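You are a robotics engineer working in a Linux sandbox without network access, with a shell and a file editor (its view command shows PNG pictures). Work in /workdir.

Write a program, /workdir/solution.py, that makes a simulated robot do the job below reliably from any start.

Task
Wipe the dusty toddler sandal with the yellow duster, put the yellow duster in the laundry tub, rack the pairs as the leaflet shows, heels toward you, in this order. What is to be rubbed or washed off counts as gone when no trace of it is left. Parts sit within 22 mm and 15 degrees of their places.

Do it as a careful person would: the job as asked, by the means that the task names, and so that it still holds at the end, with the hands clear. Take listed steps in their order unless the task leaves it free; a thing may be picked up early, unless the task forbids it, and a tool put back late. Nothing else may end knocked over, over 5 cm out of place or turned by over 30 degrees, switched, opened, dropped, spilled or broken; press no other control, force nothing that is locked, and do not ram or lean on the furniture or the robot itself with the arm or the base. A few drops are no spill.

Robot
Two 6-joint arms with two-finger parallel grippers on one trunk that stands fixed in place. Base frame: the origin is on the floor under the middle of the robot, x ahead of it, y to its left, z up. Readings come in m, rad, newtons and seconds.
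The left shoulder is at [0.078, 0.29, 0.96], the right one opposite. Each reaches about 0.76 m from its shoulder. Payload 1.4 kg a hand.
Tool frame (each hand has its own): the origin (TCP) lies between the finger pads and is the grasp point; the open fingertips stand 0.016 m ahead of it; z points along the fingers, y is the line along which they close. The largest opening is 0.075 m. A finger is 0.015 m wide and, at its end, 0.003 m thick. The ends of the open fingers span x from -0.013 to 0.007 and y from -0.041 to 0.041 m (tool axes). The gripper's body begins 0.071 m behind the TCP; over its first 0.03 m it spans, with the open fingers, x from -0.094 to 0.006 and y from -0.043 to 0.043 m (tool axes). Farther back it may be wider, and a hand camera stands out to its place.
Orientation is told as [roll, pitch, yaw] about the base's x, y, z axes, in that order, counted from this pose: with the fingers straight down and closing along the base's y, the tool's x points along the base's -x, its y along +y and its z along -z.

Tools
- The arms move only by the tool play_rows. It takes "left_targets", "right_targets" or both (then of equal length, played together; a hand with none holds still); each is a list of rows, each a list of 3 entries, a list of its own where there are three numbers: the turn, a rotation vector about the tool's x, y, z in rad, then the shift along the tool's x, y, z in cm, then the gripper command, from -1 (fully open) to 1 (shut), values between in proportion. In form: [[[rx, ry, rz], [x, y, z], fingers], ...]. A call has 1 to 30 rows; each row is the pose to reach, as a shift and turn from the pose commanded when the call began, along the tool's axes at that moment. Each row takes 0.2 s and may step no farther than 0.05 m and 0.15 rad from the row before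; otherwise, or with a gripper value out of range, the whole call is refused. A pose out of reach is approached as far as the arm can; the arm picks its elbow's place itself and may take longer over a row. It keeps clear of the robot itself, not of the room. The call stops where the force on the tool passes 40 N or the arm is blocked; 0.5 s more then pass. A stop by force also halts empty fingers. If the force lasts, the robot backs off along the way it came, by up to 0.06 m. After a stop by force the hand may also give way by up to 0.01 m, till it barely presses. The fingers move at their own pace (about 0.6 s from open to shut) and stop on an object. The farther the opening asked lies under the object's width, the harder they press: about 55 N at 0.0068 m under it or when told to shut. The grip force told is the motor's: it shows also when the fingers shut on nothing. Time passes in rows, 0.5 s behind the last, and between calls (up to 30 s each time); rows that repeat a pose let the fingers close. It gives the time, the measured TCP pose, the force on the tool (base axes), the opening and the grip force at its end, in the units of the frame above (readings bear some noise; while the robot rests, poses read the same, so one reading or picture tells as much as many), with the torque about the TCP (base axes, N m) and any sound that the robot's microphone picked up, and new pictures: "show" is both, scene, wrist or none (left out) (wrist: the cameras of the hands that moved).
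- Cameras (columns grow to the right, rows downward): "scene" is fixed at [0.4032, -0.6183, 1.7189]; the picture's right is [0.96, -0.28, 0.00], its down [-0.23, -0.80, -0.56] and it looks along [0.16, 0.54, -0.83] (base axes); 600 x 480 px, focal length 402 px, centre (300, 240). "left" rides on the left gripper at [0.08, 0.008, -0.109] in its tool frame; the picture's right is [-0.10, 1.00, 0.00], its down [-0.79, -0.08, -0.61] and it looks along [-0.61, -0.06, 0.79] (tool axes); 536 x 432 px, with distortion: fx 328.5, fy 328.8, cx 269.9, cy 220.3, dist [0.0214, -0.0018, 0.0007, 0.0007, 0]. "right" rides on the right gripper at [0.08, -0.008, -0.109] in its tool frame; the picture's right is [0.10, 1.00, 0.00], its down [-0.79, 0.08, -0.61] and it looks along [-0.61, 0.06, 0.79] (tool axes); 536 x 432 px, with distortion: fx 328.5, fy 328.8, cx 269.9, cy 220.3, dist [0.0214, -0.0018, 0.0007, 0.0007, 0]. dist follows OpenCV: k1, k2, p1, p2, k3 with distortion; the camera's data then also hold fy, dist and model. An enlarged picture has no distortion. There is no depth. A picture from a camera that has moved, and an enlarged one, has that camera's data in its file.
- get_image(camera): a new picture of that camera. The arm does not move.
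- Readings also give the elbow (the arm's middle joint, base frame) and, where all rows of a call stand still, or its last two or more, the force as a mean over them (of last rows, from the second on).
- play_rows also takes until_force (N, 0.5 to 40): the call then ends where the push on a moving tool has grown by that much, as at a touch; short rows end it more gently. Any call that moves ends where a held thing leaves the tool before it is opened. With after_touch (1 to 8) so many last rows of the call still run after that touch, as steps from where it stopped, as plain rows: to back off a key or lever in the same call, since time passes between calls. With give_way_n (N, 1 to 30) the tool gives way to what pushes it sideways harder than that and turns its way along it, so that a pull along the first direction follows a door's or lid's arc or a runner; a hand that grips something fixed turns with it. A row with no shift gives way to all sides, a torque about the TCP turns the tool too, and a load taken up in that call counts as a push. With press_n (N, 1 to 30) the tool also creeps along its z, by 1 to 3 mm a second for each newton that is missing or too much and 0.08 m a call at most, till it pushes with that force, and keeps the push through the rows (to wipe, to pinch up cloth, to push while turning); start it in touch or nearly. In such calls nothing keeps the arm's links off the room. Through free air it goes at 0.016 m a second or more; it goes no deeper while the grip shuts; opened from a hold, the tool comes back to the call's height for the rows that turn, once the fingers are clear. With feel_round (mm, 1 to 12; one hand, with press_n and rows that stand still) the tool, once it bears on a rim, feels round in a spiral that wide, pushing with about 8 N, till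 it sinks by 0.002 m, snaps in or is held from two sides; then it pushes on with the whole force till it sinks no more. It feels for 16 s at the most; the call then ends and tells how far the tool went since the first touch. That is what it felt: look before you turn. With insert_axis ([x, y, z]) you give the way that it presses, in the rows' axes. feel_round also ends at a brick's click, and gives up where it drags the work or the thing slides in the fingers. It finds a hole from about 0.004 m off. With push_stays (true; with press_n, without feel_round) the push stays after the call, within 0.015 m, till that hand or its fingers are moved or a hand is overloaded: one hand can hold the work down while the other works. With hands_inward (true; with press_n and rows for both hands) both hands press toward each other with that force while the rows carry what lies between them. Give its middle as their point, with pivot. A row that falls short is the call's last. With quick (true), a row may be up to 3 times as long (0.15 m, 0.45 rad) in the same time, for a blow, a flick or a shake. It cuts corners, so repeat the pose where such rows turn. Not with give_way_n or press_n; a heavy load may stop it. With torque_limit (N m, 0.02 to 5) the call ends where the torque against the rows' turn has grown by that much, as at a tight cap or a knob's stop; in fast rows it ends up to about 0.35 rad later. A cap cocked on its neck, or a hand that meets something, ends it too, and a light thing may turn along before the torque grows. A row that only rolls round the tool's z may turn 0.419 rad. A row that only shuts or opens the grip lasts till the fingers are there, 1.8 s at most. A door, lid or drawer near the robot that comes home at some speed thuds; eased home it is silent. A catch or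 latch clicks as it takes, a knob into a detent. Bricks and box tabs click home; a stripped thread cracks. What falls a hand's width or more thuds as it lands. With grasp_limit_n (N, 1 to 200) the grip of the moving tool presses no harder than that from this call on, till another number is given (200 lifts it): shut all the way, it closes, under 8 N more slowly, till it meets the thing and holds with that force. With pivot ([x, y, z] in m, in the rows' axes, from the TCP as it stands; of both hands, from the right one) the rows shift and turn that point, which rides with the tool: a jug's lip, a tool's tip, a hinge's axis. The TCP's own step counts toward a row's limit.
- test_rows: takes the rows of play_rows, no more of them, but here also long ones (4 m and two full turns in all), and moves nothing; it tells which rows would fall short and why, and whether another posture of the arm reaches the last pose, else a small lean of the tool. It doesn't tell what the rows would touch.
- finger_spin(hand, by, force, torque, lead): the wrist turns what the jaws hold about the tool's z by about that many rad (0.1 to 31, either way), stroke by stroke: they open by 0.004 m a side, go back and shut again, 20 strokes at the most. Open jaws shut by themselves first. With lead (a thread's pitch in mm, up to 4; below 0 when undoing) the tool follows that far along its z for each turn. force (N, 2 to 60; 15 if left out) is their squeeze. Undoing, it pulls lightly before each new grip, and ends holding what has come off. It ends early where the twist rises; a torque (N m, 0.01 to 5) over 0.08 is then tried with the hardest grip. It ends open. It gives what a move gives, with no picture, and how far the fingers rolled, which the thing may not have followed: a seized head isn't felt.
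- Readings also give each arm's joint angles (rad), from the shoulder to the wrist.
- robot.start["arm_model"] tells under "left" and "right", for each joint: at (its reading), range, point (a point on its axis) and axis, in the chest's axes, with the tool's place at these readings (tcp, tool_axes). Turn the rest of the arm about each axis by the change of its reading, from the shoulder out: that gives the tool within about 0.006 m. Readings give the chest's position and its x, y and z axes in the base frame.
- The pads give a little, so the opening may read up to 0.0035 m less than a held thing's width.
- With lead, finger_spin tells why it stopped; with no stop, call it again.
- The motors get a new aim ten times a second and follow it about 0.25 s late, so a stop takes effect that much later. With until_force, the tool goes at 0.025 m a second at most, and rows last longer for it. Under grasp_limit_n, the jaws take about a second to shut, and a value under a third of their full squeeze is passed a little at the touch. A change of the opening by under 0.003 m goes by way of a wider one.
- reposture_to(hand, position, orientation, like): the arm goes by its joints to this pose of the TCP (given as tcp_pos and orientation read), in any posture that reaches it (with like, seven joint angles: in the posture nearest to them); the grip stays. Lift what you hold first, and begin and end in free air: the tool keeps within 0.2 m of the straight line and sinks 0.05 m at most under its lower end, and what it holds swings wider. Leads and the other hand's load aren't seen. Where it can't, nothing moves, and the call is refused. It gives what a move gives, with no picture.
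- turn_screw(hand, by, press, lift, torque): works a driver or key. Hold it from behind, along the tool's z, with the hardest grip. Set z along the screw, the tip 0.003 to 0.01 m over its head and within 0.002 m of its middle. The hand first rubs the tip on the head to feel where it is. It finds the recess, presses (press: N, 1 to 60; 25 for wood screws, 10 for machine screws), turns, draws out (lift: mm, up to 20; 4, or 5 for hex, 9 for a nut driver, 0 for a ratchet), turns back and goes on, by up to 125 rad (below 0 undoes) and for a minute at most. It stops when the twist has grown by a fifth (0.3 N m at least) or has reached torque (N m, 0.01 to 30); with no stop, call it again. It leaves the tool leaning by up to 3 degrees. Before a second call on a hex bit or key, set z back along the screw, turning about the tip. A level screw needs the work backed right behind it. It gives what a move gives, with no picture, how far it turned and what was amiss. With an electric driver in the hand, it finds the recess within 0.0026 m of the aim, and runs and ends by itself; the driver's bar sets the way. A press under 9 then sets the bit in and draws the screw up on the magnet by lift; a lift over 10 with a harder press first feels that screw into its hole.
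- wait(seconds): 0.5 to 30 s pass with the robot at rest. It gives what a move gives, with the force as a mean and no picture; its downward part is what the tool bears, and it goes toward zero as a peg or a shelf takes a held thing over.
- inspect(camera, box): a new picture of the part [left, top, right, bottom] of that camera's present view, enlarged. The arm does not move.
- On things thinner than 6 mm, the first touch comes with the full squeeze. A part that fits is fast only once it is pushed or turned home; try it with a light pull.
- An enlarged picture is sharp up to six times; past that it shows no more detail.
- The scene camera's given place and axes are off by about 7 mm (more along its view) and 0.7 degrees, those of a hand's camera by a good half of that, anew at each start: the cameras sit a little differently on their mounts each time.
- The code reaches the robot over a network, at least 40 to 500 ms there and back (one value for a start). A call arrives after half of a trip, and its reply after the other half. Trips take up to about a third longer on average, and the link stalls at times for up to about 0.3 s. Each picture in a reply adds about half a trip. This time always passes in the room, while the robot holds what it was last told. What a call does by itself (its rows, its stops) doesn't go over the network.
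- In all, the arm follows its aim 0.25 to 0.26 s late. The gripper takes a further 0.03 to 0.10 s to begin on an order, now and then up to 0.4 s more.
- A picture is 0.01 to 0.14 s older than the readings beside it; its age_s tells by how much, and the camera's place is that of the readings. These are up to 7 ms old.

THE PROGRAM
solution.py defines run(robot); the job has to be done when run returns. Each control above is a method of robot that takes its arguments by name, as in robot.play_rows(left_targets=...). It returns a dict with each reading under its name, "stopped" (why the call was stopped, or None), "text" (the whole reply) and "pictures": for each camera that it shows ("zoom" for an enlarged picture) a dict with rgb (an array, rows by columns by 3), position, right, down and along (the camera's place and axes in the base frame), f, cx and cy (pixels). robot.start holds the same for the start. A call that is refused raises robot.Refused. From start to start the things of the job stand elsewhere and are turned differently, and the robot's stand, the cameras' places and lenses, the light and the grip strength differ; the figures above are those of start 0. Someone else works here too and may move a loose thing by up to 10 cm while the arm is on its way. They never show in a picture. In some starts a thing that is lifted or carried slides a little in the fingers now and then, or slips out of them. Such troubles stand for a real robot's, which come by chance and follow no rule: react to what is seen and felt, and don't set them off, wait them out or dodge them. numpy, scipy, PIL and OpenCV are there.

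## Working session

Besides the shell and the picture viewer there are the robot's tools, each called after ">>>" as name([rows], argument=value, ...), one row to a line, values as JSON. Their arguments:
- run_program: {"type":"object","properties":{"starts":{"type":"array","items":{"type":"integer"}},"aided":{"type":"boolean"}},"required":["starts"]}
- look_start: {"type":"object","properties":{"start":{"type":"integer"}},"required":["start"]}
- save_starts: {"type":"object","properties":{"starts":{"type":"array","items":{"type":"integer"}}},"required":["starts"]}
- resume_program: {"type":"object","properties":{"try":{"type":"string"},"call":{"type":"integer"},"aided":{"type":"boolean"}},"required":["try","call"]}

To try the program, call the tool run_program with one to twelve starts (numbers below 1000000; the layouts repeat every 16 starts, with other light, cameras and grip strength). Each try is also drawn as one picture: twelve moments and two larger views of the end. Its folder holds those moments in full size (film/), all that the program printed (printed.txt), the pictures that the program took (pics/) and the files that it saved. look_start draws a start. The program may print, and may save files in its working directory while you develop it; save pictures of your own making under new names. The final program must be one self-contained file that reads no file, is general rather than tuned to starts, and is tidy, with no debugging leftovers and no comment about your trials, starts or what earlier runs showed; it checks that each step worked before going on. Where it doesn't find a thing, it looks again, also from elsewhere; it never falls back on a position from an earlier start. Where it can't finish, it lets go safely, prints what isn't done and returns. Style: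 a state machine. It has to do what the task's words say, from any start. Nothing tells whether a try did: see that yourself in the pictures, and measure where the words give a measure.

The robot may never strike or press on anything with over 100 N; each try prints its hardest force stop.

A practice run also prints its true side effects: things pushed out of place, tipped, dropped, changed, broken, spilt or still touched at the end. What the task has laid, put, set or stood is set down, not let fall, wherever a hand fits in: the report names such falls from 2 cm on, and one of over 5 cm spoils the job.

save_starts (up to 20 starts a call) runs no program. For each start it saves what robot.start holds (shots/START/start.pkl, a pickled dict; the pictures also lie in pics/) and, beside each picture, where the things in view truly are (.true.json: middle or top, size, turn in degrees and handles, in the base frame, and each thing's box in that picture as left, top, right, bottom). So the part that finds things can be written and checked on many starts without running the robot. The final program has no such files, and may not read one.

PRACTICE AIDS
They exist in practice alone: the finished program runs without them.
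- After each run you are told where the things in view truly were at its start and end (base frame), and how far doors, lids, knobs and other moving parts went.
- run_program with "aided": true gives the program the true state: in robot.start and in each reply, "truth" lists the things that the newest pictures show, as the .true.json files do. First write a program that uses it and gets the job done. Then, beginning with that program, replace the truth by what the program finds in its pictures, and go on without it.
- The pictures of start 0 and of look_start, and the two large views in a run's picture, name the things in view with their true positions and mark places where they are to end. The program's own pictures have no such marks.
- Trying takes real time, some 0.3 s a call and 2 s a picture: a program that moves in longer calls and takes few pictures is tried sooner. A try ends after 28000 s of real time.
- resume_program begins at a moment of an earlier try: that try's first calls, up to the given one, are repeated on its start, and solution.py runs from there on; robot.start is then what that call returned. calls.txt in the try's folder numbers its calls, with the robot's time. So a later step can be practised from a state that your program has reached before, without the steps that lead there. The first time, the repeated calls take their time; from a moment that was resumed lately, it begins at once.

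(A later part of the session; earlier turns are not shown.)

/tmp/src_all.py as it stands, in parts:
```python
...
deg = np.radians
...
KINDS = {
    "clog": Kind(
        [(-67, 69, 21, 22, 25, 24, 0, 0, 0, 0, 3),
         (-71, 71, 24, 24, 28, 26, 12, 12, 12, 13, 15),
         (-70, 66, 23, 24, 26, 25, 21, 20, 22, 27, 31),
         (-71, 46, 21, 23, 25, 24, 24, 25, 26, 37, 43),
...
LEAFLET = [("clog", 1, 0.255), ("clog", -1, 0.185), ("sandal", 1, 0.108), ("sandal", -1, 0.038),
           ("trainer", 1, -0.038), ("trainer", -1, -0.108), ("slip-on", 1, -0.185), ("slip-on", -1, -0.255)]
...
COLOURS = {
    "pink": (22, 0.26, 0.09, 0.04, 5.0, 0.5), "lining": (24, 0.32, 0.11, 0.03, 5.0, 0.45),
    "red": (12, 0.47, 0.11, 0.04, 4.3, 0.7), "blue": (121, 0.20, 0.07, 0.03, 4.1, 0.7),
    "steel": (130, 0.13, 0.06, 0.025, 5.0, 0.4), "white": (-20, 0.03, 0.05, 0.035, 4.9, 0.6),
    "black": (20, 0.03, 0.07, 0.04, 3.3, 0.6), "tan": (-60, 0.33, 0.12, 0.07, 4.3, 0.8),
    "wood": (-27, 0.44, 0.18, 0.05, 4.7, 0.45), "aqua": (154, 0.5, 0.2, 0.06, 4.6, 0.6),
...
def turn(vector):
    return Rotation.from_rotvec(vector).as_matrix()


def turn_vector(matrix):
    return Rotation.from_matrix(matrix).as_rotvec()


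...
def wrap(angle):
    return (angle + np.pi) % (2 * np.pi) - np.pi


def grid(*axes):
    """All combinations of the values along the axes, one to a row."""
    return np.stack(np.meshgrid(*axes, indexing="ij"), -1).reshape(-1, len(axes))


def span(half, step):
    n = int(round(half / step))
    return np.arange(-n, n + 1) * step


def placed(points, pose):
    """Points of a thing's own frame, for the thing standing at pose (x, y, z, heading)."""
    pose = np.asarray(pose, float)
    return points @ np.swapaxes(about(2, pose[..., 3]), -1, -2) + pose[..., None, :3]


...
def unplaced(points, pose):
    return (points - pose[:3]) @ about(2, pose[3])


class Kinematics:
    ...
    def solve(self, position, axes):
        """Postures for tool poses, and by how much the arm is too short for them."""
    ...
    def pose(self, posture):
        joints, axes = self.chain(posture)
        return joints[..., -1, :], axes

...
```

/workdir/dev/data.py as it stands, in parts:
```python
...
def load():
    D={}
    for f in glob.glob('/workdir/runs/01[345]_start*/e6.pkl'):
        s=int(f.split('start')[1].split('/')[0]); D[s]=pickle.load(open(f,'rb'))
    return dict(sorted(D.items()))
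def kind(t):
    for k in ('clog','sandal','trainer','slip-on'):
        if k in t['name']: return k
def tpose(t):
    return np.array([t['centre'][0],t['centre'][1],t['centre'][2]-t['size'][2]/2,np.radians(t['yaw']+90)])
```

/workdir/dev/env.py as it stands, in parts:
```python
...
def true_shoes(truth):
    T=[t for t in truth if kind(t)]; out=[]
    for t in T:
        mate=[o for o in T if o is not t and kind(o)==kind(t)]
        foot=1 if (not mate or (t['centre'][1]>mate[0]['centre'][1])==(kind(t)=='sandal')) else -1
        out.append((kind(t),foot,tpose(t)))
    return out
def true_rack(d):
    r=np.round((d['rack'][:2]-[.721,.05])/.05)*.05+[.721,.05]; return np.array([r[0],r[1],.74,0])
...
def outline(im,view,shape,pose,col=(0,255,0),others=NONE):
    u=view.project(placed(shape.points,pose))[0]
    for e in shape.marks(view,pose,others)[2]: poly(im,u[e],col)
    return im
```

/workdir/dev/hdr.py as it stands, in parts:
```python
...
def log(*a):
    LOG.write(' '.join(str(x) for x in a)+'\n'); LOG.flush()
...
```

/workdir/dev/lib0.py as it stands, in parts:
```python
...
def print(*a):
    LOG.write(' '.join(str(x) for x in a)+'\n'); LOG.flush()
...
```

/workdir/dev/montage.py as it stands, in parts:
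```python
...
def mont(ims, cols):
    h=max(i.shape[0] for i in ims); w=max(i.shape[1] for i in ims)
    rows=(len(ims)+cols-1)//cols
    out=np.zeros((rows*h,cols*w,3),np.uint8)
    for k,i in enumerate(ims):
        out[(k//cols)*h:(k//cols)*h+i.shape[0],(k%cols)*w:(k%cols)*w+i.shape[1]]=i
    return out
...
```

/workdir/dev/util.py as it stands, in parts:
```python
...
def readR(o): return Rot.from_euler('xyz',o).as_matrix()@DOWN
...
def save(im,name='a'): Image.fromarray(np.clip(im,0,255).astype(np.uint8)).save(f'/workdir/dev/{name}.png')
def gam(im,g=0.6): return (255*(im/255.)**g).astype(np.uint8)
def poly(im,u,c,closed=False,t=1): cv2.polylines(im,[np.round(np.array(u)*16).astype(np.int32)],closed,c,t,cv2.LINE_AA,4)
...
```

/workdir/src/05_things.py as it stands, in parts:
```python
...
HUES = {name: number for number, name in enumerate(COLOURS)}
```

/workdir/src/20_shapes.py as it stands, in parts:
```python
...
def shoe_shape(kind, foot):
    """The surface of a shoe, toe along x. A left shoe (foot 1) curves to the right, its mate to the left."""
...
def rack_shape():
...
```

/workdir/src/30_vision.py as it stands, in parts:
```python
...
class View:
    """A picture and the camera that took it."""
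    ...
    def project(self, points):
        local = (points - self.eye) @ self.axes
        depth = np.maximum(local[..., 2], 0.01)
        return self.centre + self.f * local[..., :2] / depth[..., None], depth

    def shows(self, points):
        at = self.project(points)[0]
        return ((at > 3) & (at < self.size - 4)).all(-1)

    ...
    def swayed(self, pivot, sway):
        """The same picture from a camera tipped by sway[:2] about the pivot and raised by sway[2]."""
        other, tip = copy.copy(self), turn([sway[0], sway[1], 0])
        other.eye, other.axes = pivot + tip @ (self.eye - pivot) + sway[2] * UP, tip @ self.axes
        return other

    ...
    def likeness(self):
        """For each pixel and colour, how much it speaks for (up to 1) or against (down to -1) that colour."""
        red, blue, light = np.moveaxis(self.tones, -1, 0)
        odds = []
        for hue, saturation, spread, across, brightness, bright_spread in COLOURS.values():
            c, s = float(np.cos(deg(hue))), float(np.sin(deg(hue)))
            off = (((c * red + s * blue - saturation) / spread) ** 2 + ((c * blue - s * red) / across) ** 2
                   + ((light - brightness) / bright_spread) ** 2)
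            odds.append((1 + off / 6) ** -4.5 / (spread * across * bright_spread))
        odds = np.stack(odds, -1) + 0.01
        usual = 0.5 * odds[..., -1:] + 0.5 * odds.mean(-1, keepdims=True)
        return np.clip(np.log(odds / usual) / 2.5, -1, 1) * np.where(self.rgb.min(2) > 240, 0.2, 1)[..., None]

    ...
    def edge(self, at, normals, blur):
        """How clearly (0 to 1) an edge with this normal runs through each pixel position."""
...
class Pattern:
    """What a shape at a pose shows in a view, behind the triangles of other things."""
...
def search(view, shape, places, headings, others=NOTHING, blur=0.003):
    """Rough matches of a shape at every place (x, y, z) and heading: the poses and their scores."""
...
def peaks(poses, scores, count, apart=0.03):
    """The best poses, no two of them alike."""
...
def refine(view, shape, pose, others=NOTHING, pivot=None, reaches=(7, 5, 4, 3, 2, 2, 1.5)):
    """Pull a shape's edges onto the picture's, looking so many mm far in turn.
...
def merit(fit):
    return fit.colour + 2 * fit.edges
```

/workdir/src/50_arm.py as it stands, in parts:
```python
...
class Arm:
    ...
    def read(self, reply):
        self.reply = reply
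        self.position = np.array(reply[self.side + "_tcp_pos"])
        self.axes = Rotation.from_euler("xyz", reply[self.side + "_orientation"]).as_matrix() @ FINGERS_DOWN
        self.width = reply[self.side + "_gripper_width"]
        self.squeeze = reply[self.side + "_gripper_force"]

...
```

```bash
cd /workdir
cat > /tmp/a.py <<'EOF'
exec(open('/workdir/dev/env.py').read())
D=load(); ims=[]
for s,side in ((1,'left'),(0,'right'),(8,'left'),(9,'right')):
    L=[(h,t,r) for h,t,r in D[s]['hand'] if h==side]; h,t,r=L[-1 if side=='left' else 1]
    v=View(r['pictures'][h]); p=np.array(r[h+'_tcp_pos']); R=readR(r[h+'_orientation'])
    im=cv2.resize(gam(v.rgb,.5),None,fx=1.7,fy=1.7,interpolation=cv2.INTER_CUBIC); w=.0375
    for g in (1,-1):
        for line,c in (([(.005,w,.016),(-.005,w,.016),(-.045,w,-.03),(-.09,w,-.058),(.007,w,-.058),(.007,w,0),(.005,w,.016)],(0,255,0)),([(.005,w+.003,.016),(.007,w+.02,-.055),(.007,w,-.058)],(255,0,0))):
            P=p+(np.array(line)*[1,g,1])@R.T; poly(im,(v.project(P)[0]+.5)*1.7-.5,c)
    ims.append(im[220:])
    print(s,h,(v.eye-p)@R,turn_vector(R.T@v.axes),v.f,v.centre)
save(mont(ims,2))
EOF
python3 /tmp/a.py
```

```text
1 left [ 0.0796  0.0071 -0.11  ] [-0.4955 -0.5467  1.6021] 328.5 [269.9 220.3]
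0 right [ 0.0809 -0.0073 -0.1095] [-0.5321 -0.4828  1.4162] 328.5 [269.9 220.3]
8 left [ 0.0794  0.0073 -0.1097] [-0.4957 -0.5498  1.6017] 328.5 [269.9 220.3]
9 right [ 0.0796 -0.0075 -0.1089] [-0.5332 -0.4832  1.4152] 328.5 [269.9 220.3]
```

View /workdir/dev/a.png

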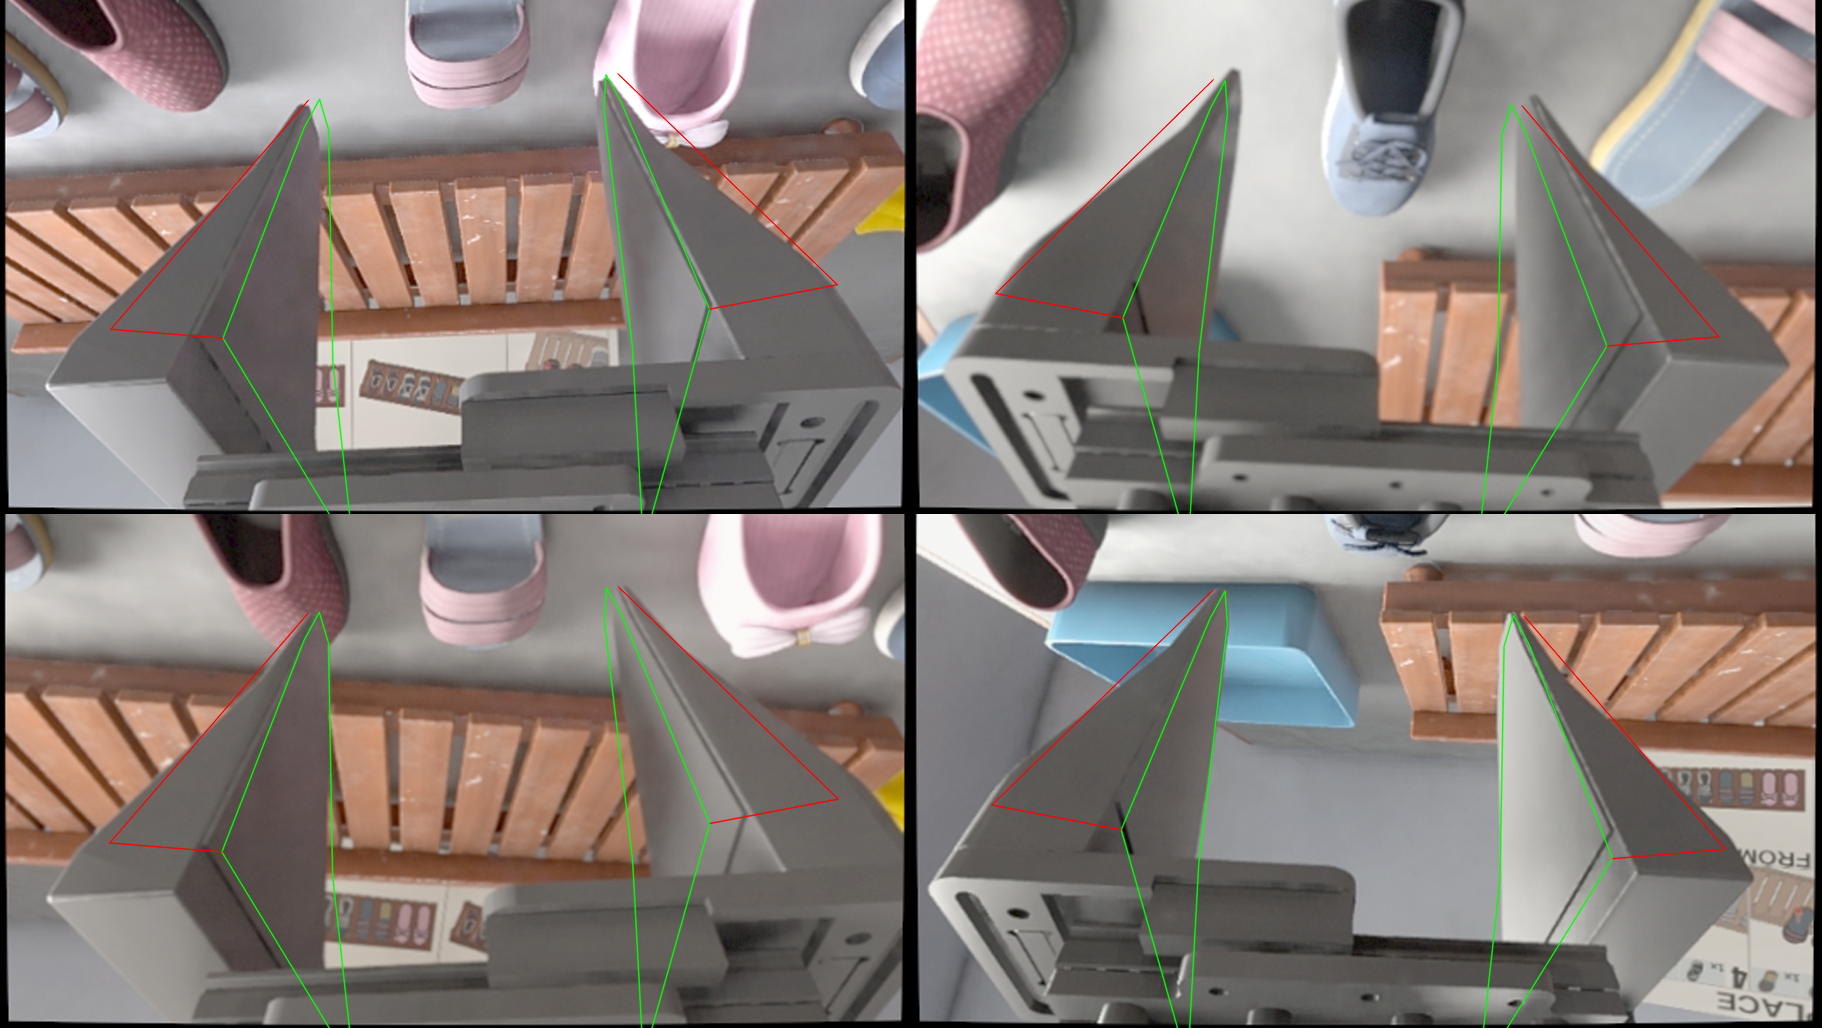

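```bash
cd /workdir && cat > /tmp/a.py <<'EOF'
exec(open('/workdir/dev/env.py').read())
D=load(); G={}
for s in D:
    for h,t,r in D[s]['hand']:
        v=View(r['pictures'][h]); p=np.array(r[h+'_tcp_pos']); R=readR(r[h+'_orientation']); v.eye=(v.eye-p)@R; v.axes=R.T@v.axes
        v.edge(np.zeros((1,1,2)),np.ones((1,2)),1.4); v.tones=v.rgb=None; G.setdefault((s,h),[]).append(v)
L=np.array([(-45,1,-30),(-5,1,16),(5,3,16),(7,8,-15),(7,20,-52)],float)
def pts(L):
    P=L/1000+[0,.0375,0]; out=[];nx=[]
    for g in (1,-1):
        for a,b,n in ((0,1,12),(2,3,6),(3,4,6)):
            t=np.linspace(0.08,0.92,n)[:,None]; out.append((P[a]+t*(P[b]-P[a]))*[1,g,1]); nx.append(out[-1]+.01*(P[b]-P[a])*[1,g,1])
    return np.vstack(out),np.vstack(nx)
def vol(v,L,O):
    P,Q=pts(L); d=v.project(Q)[0]-v.project(P)[0]; n=d[:,::-1]*[-1,1]/np.linalg.norm(d,axis=1)[:,None]
    return v.edge(v.project(P-O[:,None])[0],n,1.4).mean(1)
O=grid(span(.006,.001),span(.007,.0005),span(.006,.001)); prior=0.02*(O**2).sum(1)/.003**2/2
for it in range(4):
    best={k:O[(np.mean([vol(v,L,O) for v in V],0)-prior).argmax()] for k,V in G.items()}
    m=np.mean(list(best.values()),0); L-=m*1000*[1,0,1]; best={k:b-m*[1,0,1] for k,b in best.items()}
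    f=lambda L:np.mean([vol(v,L,best[k][None])[0] for k,V in G.items() for v in V[:2]])
    for rep in range(2):
      for i,j in ((0,1),(1,1),(2,1),(3,1),(4,1),(3,2)):
        c=[L+np.eye(15)[3*i+j].reshape(5,3)*d*(1 if j==1 else 6) for d in (-1.5,-1,-.5,0,.5,1,1.5)]; L=max(c,key=f)
    print(it,f(L),L.round(1).tolist(),m*1000,np.std(list(best.values()),0)*1000)
for k,V in list(G.items())[:10]: print(k,best[k]*1000,[ (O[(vol(v,L,O)-prior).argmax()]*1000).round(1).tolist() for v in V])
pickle.dump(best,open('/workdir/dev/mounts.pkl','wb'))
EOF
time python3 /tmp/a.py
```

```text
0 0.7578005404905956 [[-45.5, 1.5, -28.2], [-5.5, 0.0, 17.8], [4.5, 3.0, 17.8], [6.5, 7.0, -13.2], [6.5, 22.5, -50.2]] [ 0.5312  0.3906 -1.7813] [2.7155 2.9094 2.1321]
1 0.7693743492007719 [[-45.5, 1.5, -28.9], [-5.5, 0.0, 17.1], [4.5, 3.0, 17.1], [6.5, 7.0, -13.9], [6.5, 23.0, -50.9]] [-0.0625  0.375   0.7188] [2.7606 2.8559 2.4269]
2 0.7689311364782989 [[-45.7, 1.5, -29.2], [-5.7, 0.0, 16.8], [4.3, 3.0, 16.8], [6.3, 7.0, -14.2], [6.3, 23.0, -51.2]] [0.1875 0.3438 0.2188] [2.8552 2.8653 2.3283]
3 0.7691762746874118 [[-45.5, 1.5, -29.3], [-5.5, 0.0, 16.7], [4.5, 3.0, 16.7], [6.5, 7.0, -14.3], [6.5, 23.0, -51.3]] [-0.125   0.3594  0.125 ] [2.7811 2.8756 2.4206]
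(0, 'left') [2.125 2.5   0.875] [[3.0, 3.0, 0.0], [2.0, 2.5, 1.0], [2.0, 2.5, 1.0], [2.0, 2.0, 1.0]]
(0, 'right') [-2.875 -3.5   -0.125] [[-3.0, -3.5, -1.0], [-3.0, -3.5, 0.0], [-3.0, -3.5, 0.0], [-3.0, -3.5, 1.0]]
(1, 'left') [0.125 2.5   2.875] [[0.0, 2.5, 3.0], [0.0, 2.5, 3.0], [0.0, 2.5, 1.0], [1.0, 2.5, 1.0]]
(1, 'right') [ 2.125 -1.5   -0.125] [[2.0, -1.5, -2.0], [2.0, -1.5, 0.0], [2.0, -1.5, 0.0], [2.0, -1.5, -1.0]]
(2, 'left') [1.125 1.    1.875] [[1.0, 1.5, 2.0], [1.0, 1.0, 1.0], [1.0, 0.5, 2.0], [1.0, 0.5, 4.0]]
(2, 'right') [ 3.125 -3.5   -4.125] [[2.0, -3.5, -1.0], [2.0, -3.5, -3.0], [3.0, -3.5, -4.0], [3.0, -3.0, -4.0]]
(3, 'left') [ 3.125 -1.    -0.125] [[3.0, -1.0, 0.0], [3.0, -0.5, 0.0], [4.0, -1.0, -1.0], [4.0, -0.5, -2.0]]
(3, 'right') [-5.875 -2.    -1.125] [[-6.0, -3.0, 1.0], [-6.0, -2.0, -2.0], [-6.0, -2.0, -1.0], [-6.0, -2.0, 0.0]]
(4, 'left') [ 4.125  2.5   -0.125] [[5.0, 2.0, -2.0], [4.0, 2.5, -1.0], [4.0, 2.0, 1.0], [5.0, 2.5, -2.0]]
(4, 'right') [ 1.125  2.5   -0.125] [[1.0, 2.0, -1.0], [1.0, 2.5, 1.0], [1.0, 2.5, 0.0], [1.0, 2.5, 0.0]]
real	0m27.519s
user	0m26.072s
sys	0m3.255s
```

```bash
cd /workdir && python3 - <<'EOF'
s=open('src/30_vision.py').read()
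s=s.replace("""        return np.clip(np.log(odds / usual) / 2.5, -1, 1) * np.where(self.rgb.min(2) > 240, 0.2, 1)[..., None]""",
"""        odds[..., HUES["footbed"]] += odds[..., HUES["dust"]]
        return np.clip(np.log(odds / usual) / 2.5, -1, 1) * np.where(self.rgb.min(2) > 240, 0.2, 1)[..., None]""")
s+='''def finger_cover(position, axes, width):
    """Triangles that stand for what the gripper hides from its own camera."""
    finger = np.array([(0.005, 0.002, 0.019), (-0.005, -0.001, 0.018), (-0.085, 0.0, -0.062), (0.007, 0.034, -0.062)])
    both = [(finger + [0, width / 2, 0]) * [1, side, 1] for side in (1, -1)]
    body = np.array([(0.007, 0.08, -0.06), (0.007, -0.08, -0.06), (-0.09, -0.08, -0.06), (-0.09, 0.08, -0.06)])
    return position + np.array([quad[corners] for quad in both + [body] for corners in ([0, 1, 2], [0, 2, 3])]) @ axes.T


def mount_error(view, position, axes, width):
    """How far (tool axes) a hand's camera sits from its given place, going by the fingers' edges in its picture."""
    lines = np.array([[(-45.5, 1.5, -29), (-5.5, 0, 16.5)], [(4.5, 3, 16.5), (6.5, 7, -14)], [(6.5, 7, -14), (6.5, 23, -51)]])
    lines = lines[[0, 0, 1, 2]] / 1000 + [0, width / 2, 0]
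    lines = np.vstack([lines, lines * [1, -1, 1]])
    along = np.linspace(0.08, 0.92, 8)[:, None, None]
    points = position + (lines[:, 0] + along * (lines[:, 1] - lines[:, 0])).reshape(-1, 3) @ axes.T
    run = np.tile(np.diff(view.project(position + lines @ axes.T)[0], axis=1)[:, 0], (8, 1))
    normals = run[:, ::-1] * [-1, 1] / np.linalg.norm(run, axis=1, keepdims=True)
    errors = grid(span(0.008, 0.001), span(0.009, 0.0005), span(0.006, 0.001))
    clear = view.edge(view.project(points - (errors @ axes.T)[:, None])[0], normals, 1.4).mean(1)
    return errors[(clear - 1000 * (errors ** 2).sum(1)).argmax()]


'''
open('src/30_vision.py','w').write(s)
s=open('src/05_things.py').read().replace('"steel"','"footbed"'); open('src/05_things.py','w').write(s)
EOF
cat > /tmp/b.py <<'EOF'
exec(open('/workdir/dev/env.py').read())
import time
D=load(); SH={(k,f):shoe_shape(KINDS[k],f) for k in KINDS for f in (1,-1,0)}; rng=np.random.default_rng(0); ims=[]; A=[]
for s,d in D.items():
    line=[]; t0=time.time(); TS0=true_shoes(d['truth'])
    for h,t,r in d['hand']:
        v=View(r['pictures'][h]); p=np.array(r[h+'_tcp_pos']); R=readR(r[h+'_orientation'])
        v.eye=v.eye+R@mount_error(v,p,R,.075)
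        k,foot,p0=[x for x in TS0 if np.allclose(x[2],tpose(t))][0]
        now=min([tpose(o) for o in r['truth'] if kind(o)==k],key=lambda q:np.linalg.norm(q[:2]-p0[:2]),default=p0+1)
        oth=np.vstack([finger_cover(p,R,.075)]+[placed(SH[a,b].triangles,c) for a,b,c in TS0 if c is not p0])
        g=p0+rng.normal(size=4)*[.008,.008,0,.03]
        po,sc=search(v,SH[k,foot],g[:3]+grid(span(.035,.005),span(.035,.005),[0]),g[3]+deg(span(10,5)),oth)
        f=max([refine(v,SH[k,foot],q,oth,pivot=p) for q in peaks(po,sc,3,.01)],key=merit)
        f2=[refine(v.swayed(p,f.sway),SH[k,ft],f.pose,oth,pivot=p,reaches=(4,3,2,2,1.5,1.5)) for ft in (foot,-foot)]
        e=unplaced(f.pose[:3],now)*1000; moved=np.linalg.norm(now[:2]-p0[:2])>.005
        A.append([s,list(KINDS).index(k),moved,e[0],e[1],np.degrees(wrap(f.pose[3]-now[3])),*np.degrees(f.sway[:2]),f.sway[2]*1000,f.colour,f.edges,f.share,100*(f2[0].edges-f2[1].edges)])
        if moved or merit(f)<1.7 or abs(e[1])>10:
            im=outline(gam(v.rgb,.7).copy(),v.swayed(p,f.sway),SH[k,foot],f.pose,others=oth); cv2.putText(im,f'{s} {merit(f):.2f} {e[:2].round()} {"M" if moved else ""}',(5,400),0,.8,(255,255,0),2); ims.append(cv2.resize(im,None,fx=.6,fy=.6,interpolation=cv2.INTER_AREA))
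A=np.array(A); np.save('/tmp/A.npy',A); np.set_printoptions(precision=2)
print(A[A[:,2]==1]); B=A[A[:,2]==0]
for i,k in enumerate(KINDS):
    b=B[B[:,1]==i][:,3:]; print(k,len(b),'\n mean',b.mean(0),'\n sd  ',b.std(0),'\n min ',b.min(0),'\n max ',b.max(0),'\n foot',np.sort(b[:,-1]).round().astype(int).tolist())
save(mont(ims[:18],6))
EOF
time OMP_NUM_THREADS=1 python3 /tmp/b.py
```

```text
[[  5.     0.     1.    21.12  -8.91  -6.23  -0.93   0.6   -2.59   0.73   0.51   0.82  -2.56]
 [  7.     1.     1.    11.21 -12.75  -1.69   0.95   0.05  -0.95   0.66   0.51   0.81   2.73]
 [ 10.     0.     1.    10.46 -13.54  -7.01  -0.62   0.28  -0.52   0.82   0.59   0.96   0.77]
 [ 13.     3.     1.    21.32  29.38  19.44  -1.1   -0.17  -1.95  -0.52   0.2    1.    -0.01]
 [ 14.     3.     1.    -9.59  25.21   1.64   0.62  -0.34  -1.32  -0.18   0.25   1.     2.56]]
clog 30 
 mean [ 2.7  -1.53 -0.65  0.16  0.29 -0.99  0.87  0.69  0.99  3.78] 
 sd   [6.11 5.35 1.98 0.77 0.74 1.64 0.07 0.04 0.02 3.48] 
 min  [ -7.15 -21.1   -3.91  -1.46  -1.55  -4.84   0.68   0.54   0.91  -3.08] 
 max  [19.98  4.98  3.69  1.76  1.85  1.4   0.98  0.76  1.   12.97] 
 foot [-3, -2, 0, 0, 1, 1, 2, 2, 2, 2, 2, 3, 3, 3, 3, 3, 4, 4, 4, 5, 5, 5, 5, 6, 7, 7, 8, 9, 12, 13]
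sandal 31 
 mean [ 2.18 -2.16  0.67 -0.18  0.46  1.49  0.82  0.63  0.98  4.92] 
 sd   [3.4  8.09 1.81 0.39 0.98 2.36 0.08 0.04 0.06 2.96] 
 min  [ -5.29 -24.61  -2.45  -0.84  -1.47  -4.92   0.53   0.56   0.73   0.9 ] 
 max  [12.97 16.11  4.65  0.89  2.8   5.86  0.93  0.71  1.   11.66] 
 foot [1, 1, 1, 1, 2, 2, 2, 3, 3, 3, 3, 4, 4, 5, 5, 5, 5, 5, 5, 5, 5, 5, 6, 6, 7, 7, 10, 10, 10, 11, 12]
trainer 32 
 mean [ 2.43  0.91  0.18  0.12 -0.42 -0.1   0.5   0.62  0.98  3.33] 
 sd   [4.   3.1  1.91 0.82 0.92 1.82 0.24 0.07 0.06 2.92] 
 min  [-7.55 -6.12 -3.08 -1.42 -2.11 -4.29 -0.09  0.47  0.73 -3.59] 
 max  [14.24  8.92  4.4   2.06  1.69  3.72  0.92  0.74  1.   10.65] 
 foot [-4, 0, 0, 0, 0, 1, 1, 1, 2, 2, 2, 2, 3, 3, 3, 3, 3, 3, 3, 4, 4, 5, 5, 5, 5, 5, 5, 6, 7, 9, 10, 11]
slip-on 30 
 mean [-0.22  1.15  0.1  -0.34  0.04  0.2   0.74  0.71  0.96  6.06] 
 sd   [4.72 6.8  2.12 1.01 1.17 1.79 0.18 0.07 0.06 3.98] 
 min  [-15.77 -18.98  -5.04  -2.2   -3.02  -2.81   0.37   0.44   0.82   1.49] 
 max  [11.33 17.27  4.09  1.82  2.37  3.52  0.98  0.81  1.   17.63] 
 foot [1, 2, 2, 2, 2, 3, 3, 3, 3, 4, 4, 4, 4, 5, 6, 6, 6, 6, 6, 7, 7, 7, 7, 7, 8, 8, 9, 15, 16, 18]
real	1m33.726s
user	1m31.450s
sys	0m3.096s
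```

View /workdir/dev/a.png

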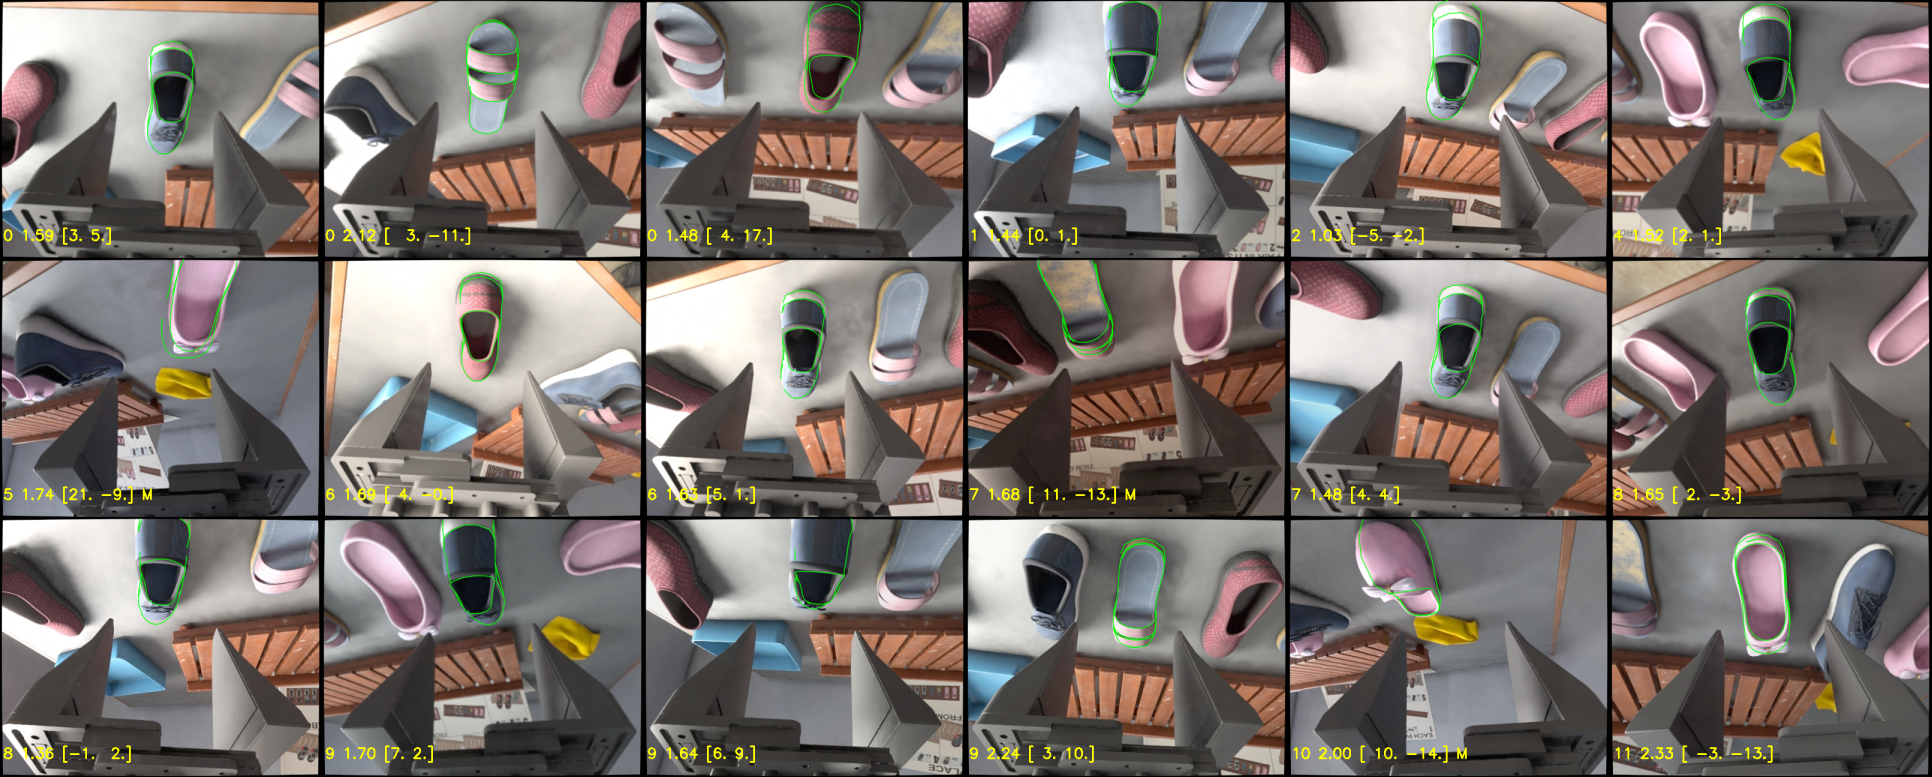

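```bash
cd /workdir && cat > /tmp/b.py <<'EOF'
exec(open('/workdir/dev/env.py').read())
D=load(); SH={(k,f):shoe_shape(KINDS[k],f) for k in KINDS for f in (1,-1,0)}; RK=rack_shape(); ims=[]; OUT={}
def moved(v,p,x):
    o=copy.copy(v); T=turn(x[3:]); o.eye=p+T@(v.eye-p)+x[:3]; o.axes=T@v.axes; return o
for s,d in D.items():
    if s in (5,7,10,13,14): continue
    TS=[(SH[a,b],c) for a,b,c in true_shoes(d['truth'])]+[(RK,true_rack(d))]
    for n,(h,t,r) in enumerate(d['hand']):
        v=View(r['pictures'][h]); p=np.array(r[h+'_tcp_pos']); R=readR(r[h+'_orientation']); v.likeness
        v.eye=v.eye+R@mount_error(v,p,R,.075); tri=[placed(a.triangles,b) for a,b in TS]
        def pats(x):
            c=moved(v,p,x); fc=finger_cover(p+x[:3],turn(x[3:])@R,.075)
            P=[(Pattern(c,a,b,np.vstack([fc]+tri[:i]+tri[i+1:])),b) for i,(a,b) in enumerate(TS) if c.shows(placed(a.middles,b)).mean()>.2]
            P=[(q,b) for q,b in P if len(q.points)>5]
            return np.vstack([placed(q.points,b) for q,b in P]),np.vstack([q.normals for q,b in P]),np.hstack([np.minimum(q.lengths,15) for q,b in P])
        W,N,L=pats(np.zeros(6)); rng=np.random.default_rng(0); X=rng.normal(size=(1500,6))*[.004,.005,.004,.035,.03,.035]
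        sc=v.edge(np.array([moved(v,p,x).project(W)[0] for x in X]),N,4)@L; res=[]
        for x in X[np.argsort(-sc)[:3]]:
            for reach in (14,10,8,6,4,3,3):
                if reach in (14,6): W,N,L=pats(x)
                at=moved(v,p,x).project(W)[0]; st=span(reach,reach/12); cl=v.edge(at+st[:,None,None]*N,N,.25*reach); b=(cl*np.exp(-1.4*(st/reach)**2)[:,None]).argmax(0)
                w=L*cl[b,np.arange(len(b))]**2/(1+(3*st[b]/reach)**2); J=np.array([((moved(v,p,x+1e-4*u).project(W)[0]-at)*N).sum(1) for u in np.eye(6)])/1e-4
                x=x+np.linalg.solve((J*w)@J.T+np.eye(6)*100,(J*w)@st[b])
            res.append(((v.edge(moved(v,p,x).project(W)[0][None],N,1)@L)[0]/L.sum(),x))
        q,x=max(res,key=lambda a:a[0]); OUT[s,n]=(q,x)
        if s in (0,1,2,6,9,11): print(s,h[0],p[:2].round(2),np.degrees(r[h+'_orientation'])[1:].round(),f'{q:.2f}',(x[:3]*1000).round(),np.degrees(x[3:]).round(1),'tool',np.degrees(R.T@x[3:]).round(1),flush=True)
X=np.array([x for q,x in OUT.values() if q>.5]); print(len(X),len(OUT),X[:,:3].mean(0)*1000,X[:,:3].std(0)*1000,np.degrees(X[:,3:]).std(0),np.abs(X[:,:3]).max(0)*1000,np.abs(np.degrees(X[:,3:])).max(0))
pickle.dump(OUT,open('/workdir/dev/handerr.pkl','wb'))
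EOF
time OMP_NUM_THREADS=1 python3 /tmp/b.py
```

```text
0 l [0.49 0.42] [-0. 57.] 0.74 [ 4.  1. -1.] [-1.2  2.   1.3] tool [-1.   2.  -1.3]
0 l [0.5  0.33] [-15.  -3.] 0.72 [-2.  1. -2.] [-1.   0.2  1.7] tool [ 0.5  0.1 -1.9]
0 l [0.48 0.22] [-16.   7.] 0.72 [-3.  1.  2.] [0.2 0.6 1.7] tool [-0.7  0.5 -1.6]
0 l [0.48 0.13] [-11.  -6.] 0.73 [-1.  3.  0.] [0.4 0.1 1.9] tool [-0.7  0.2 -1.8]
0 r [ 0.51 -0.41] [-11. -34.] 0.82 [-4.  5. -0.] [ 1.2  2.3 -0.1] tool [0.3 2.6 0.1]
0 r [ 0.49 -0.25] [-1. -3.] 0.71 [-2. -3.  1.] [-0.   2.8 -0.8] tool [0.2 2.8 0.8]
0 r [ 0.5  -0.09] [-10. -23.] 0.72 [-1. -7. -3.] [-1.4  3.2 -0.6] tool [2.6 2.4 0.2]
0 r [0.5  0.04] [-29. -11.] 0.54 [-2. -7. -5.] [-3.6  2.2 -1.5] tool [ 4.2  1.5 -0.6]
1 l [0.51 0.48] [-15. -32.] 0.77 [-0.  1. -2.] [-0.9 -0.   0.1] tool [ 0.7 -0.5 -0.3]
1 l [0.51 0.35] [-11.  -9.] 0.73 [-1.  3.  1.] [-0.7 -0.5 -0. ] tool [ 0.6 -0.6 -0.1]
1 l [0.51 0.21] [-11.  -0.] 0.75 [-1. -1.  1.] [ 0.2 -0.5  0.3] tool [-0.3 -0.5 -0.2]
1 l [0.49 0.12] [-16.   2.] 0.75 [-1.  0. -1.] [-0.3 -0.8  0.1] tool [ 0.3 -0.8 -0.1]
1 r [ 0.44 -0.3 ] [-20. -46.] 0.69 [ 2. -2.  2.] [ 2.2 -2.3 -1.5] tool [-2.5 -0.   2.5]
1 r [ 0.49 -0.2 ] [-25. -10.] 0.69 [-1. -2.  2.] [ 3.1 -0.8 -2.9] tool [-1.6 -0.3  3.9]
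1 r [ 0.49 -0.11] [-11.  -4.] 0.73 [-1.  1.  1.] [ 1.5 -0.8 -4. ] tool [-0.7 -0.7  4.2]
1 r [ 0.48 -0.01] [-25.  -2.] 0.71 [-1.  0. -0.] [ 2.6 -0.4 -3.3] tool [-1.  -0.3  4.1]
2 l [0.51 0.5 ] [-15. -64.] 0.72 [ 0. -0. -4.] [-0.  -1.4 -1.9] tool [-0.7 -0.6  2.1]
2 l [0.5  0.31] [ -0. -10.] 0.74 [-1.  1.  0.] [ 1.  -0.9 -2. ] tool [-1.1 -0.7  2. ]
2 l [0.49 0.22] [-6.  1.] 0.74 [-1.  1.  0.] [ 1.3 -0.8 -2. ] tool [-1.1 -0.8  2.1]
2 l [0.49 0.11] [-30.  11.] 0.72 [-3.  2.  0.] [ 2.1 -0.7 -1.3] tool [-1.  -1.1  2.2]
2 r [ 0.48 -0.39] [-25.  22.] 0.60 [ 1. -3.  4.] [ 1.3 -3.3  0.7] tool [-0.3 -3.6 -0.6]
2 r [ 0.5  -0.21] [-16.  13.] 0.67 [-3. -1.  3.] [ 2.6 -2.3  0.7] tool [-2.2 -2.9 -0.2]
2 r [ 0.51 -0.1 ] [-35.   4.] 0.71 [-4. -1.  3.] [ 2.1 -1.5  1.1] tool [-2.2 -1.7  0.3]
2 r [0.48 0.01] [-25. -12.] 0.74 [-4.  3.  2.] [ 2.4 -0.2  0.2] tool [-2.2  0.3  0.8]
6 l [0.52 0.45] [-10.  87.] 0.77 [5. 2. 2.] [-2.9  0.3  2.3] tool [-0.6  2.9 -2.3]
6 l [0.5  0.31] [-21.  -9.] 0.72 [-2.  1.  1.] [-1.4  0.   1.7] tool [ 0.7 -0.2 -2.1]
6 l [0.5 0.2] [-6. 12.] 0.74 [-1.  0. -0.] [-1.   0.4  1.9] tool [ 0.7  0.6 -2. ]
6 l [0.48 0.11] [-16.  -7.] 0.75 [-1.  1. -1.] [-1.1  0.5  1.7] tool [ 0.6  0.4 -2. ]
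6 r [ 0.52 -0.42] [-15.  32.] 0.65 [-3. -2.  2.] [ 2.8  1.2 -2.7] tool [-2.2 -0.5  3.4]
6 r [ 0.49 -0.2 ] [ -6. -15.] 0.70 [-2. -2.  4.] [ 1.5  1.2 -3.4] tool [-0.8  1.5  3.5]
6 r [ 0.5  -0.09] [-16.  -4.] 0.73 [-2. -4.  2.] [ 1.4  1.8 -2.7] tool [-0.5  1.8  3. ]
6 r [ 0.5  -0.01] [-25.   4.] 0.70 [-2. -7.  1.] [ 1.3  1.9 -1.8] tool [-0.5  1.8  2.2]
9 l [0.52 0.44] [ 0. 91.] 0.75 [ 2. -5. -2.] [-1.9  3.7 -2. ] tool [-3.8  1.8  2.1]
9 l [0.49 0.33] [-26.  -7.] 0.66 [-3.  0.  1.] [ 1.3  1.7 -2.4] tool [0.  1.8 2.6]
9 l [0.48 0.25] [-31.  -1.] 0.69 [-3.  3. -2.] [ 2.   1.1 -2. ] tool [-0.7  1.2  2.8]
9 l [0.48 0.1 ] [-16. -10.] 0.72 [-1.  5. -0.] [ 2.2  0.9 -2.8] tool [-1.1  1.3  3.2]
9 r [ 0.49 -0.38] [-11. -18.] 0.77 [ 1.  4. -2.] [0.1 3.7 1.1] tool [ 0.8  3.5 -1.3]
9 r [ 0.5  -0.22] [-36. -15.] 0.68 [-1. -4. -6.] [-1.9  2.8  0.3] tool [ 1.9  2.2 -1.7]
9 r [ 0.5  -0.14] [-11.  -1.] 0.72 [-1. -5. -2.] [-2.7  1.9  0. ] tool [ 2.7  1.9 -0.5]
9 r [ 0.49 -0.03] [-14.   7.] 0.72 [  0. -10.  -4.] [-2.8  1.5  0.5] tool [ 2.4  1.8 -1.1]
11 l [0.41 0.36] [-11.   4.] 0.76 [-3. -5. -4.] [0.1 2.7 0.9] tool [-0.5  2.7 -0.8]
11 l [0.38 0.23] [-1. -1.] 0.71 [-2.  7.  3.] [1.1 1.7 0.6] tool [-1.1  1.7 -0.6]
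11 l [0.4  0.11] [-10.  19.] 0.70 [-0.  9. -4.] [3.4 1.3 1.1] tool [-3.8  0.1 -0.4]
11 l [ 0.4  -0.02] [-20.  -3.] 0.50 [-0. 14. -5.] [2.8 0.6 1.2] tool [-3.   0.8 -0.1]
11 r [ 0.45 -0.51] [-21. -31.] 0.70 [-4.  3. -3.] [ 0.1  0.8 -0.2] tool [0.4 0.7 0.1]
11 r [ 0.42 -0.41] [-6. -2.] 0.72 [-2. -1.  1.] [-0.3  1.3  0.5] tool [ 0.3  1.3 -0.5]
11 r [ 0.38 -0.19] [-10. -69.] 0.71 [-0. -2.  5.] [-1.2  0.9  0.3] tool [ 1.2 -0.8 -0.5]
11 r [ 0.38 -0.1 ] [-1. -2.] 0.69 [ 1. -5.  1.] [-2.  -0.4  0.7] tool [ 2.  -0.5 -0.8]
88 88 [-1.0804 -0.0426  0.121 ] [1.9987 3.6963 2.8231] [1.5756 1.8414 1.532 ] [ 7.3812 13.6239  9.862 ] [3.6355 6.1578 3.9761]
real	1m0.949s
user	0m59.337s
sys	0m2.447s
```

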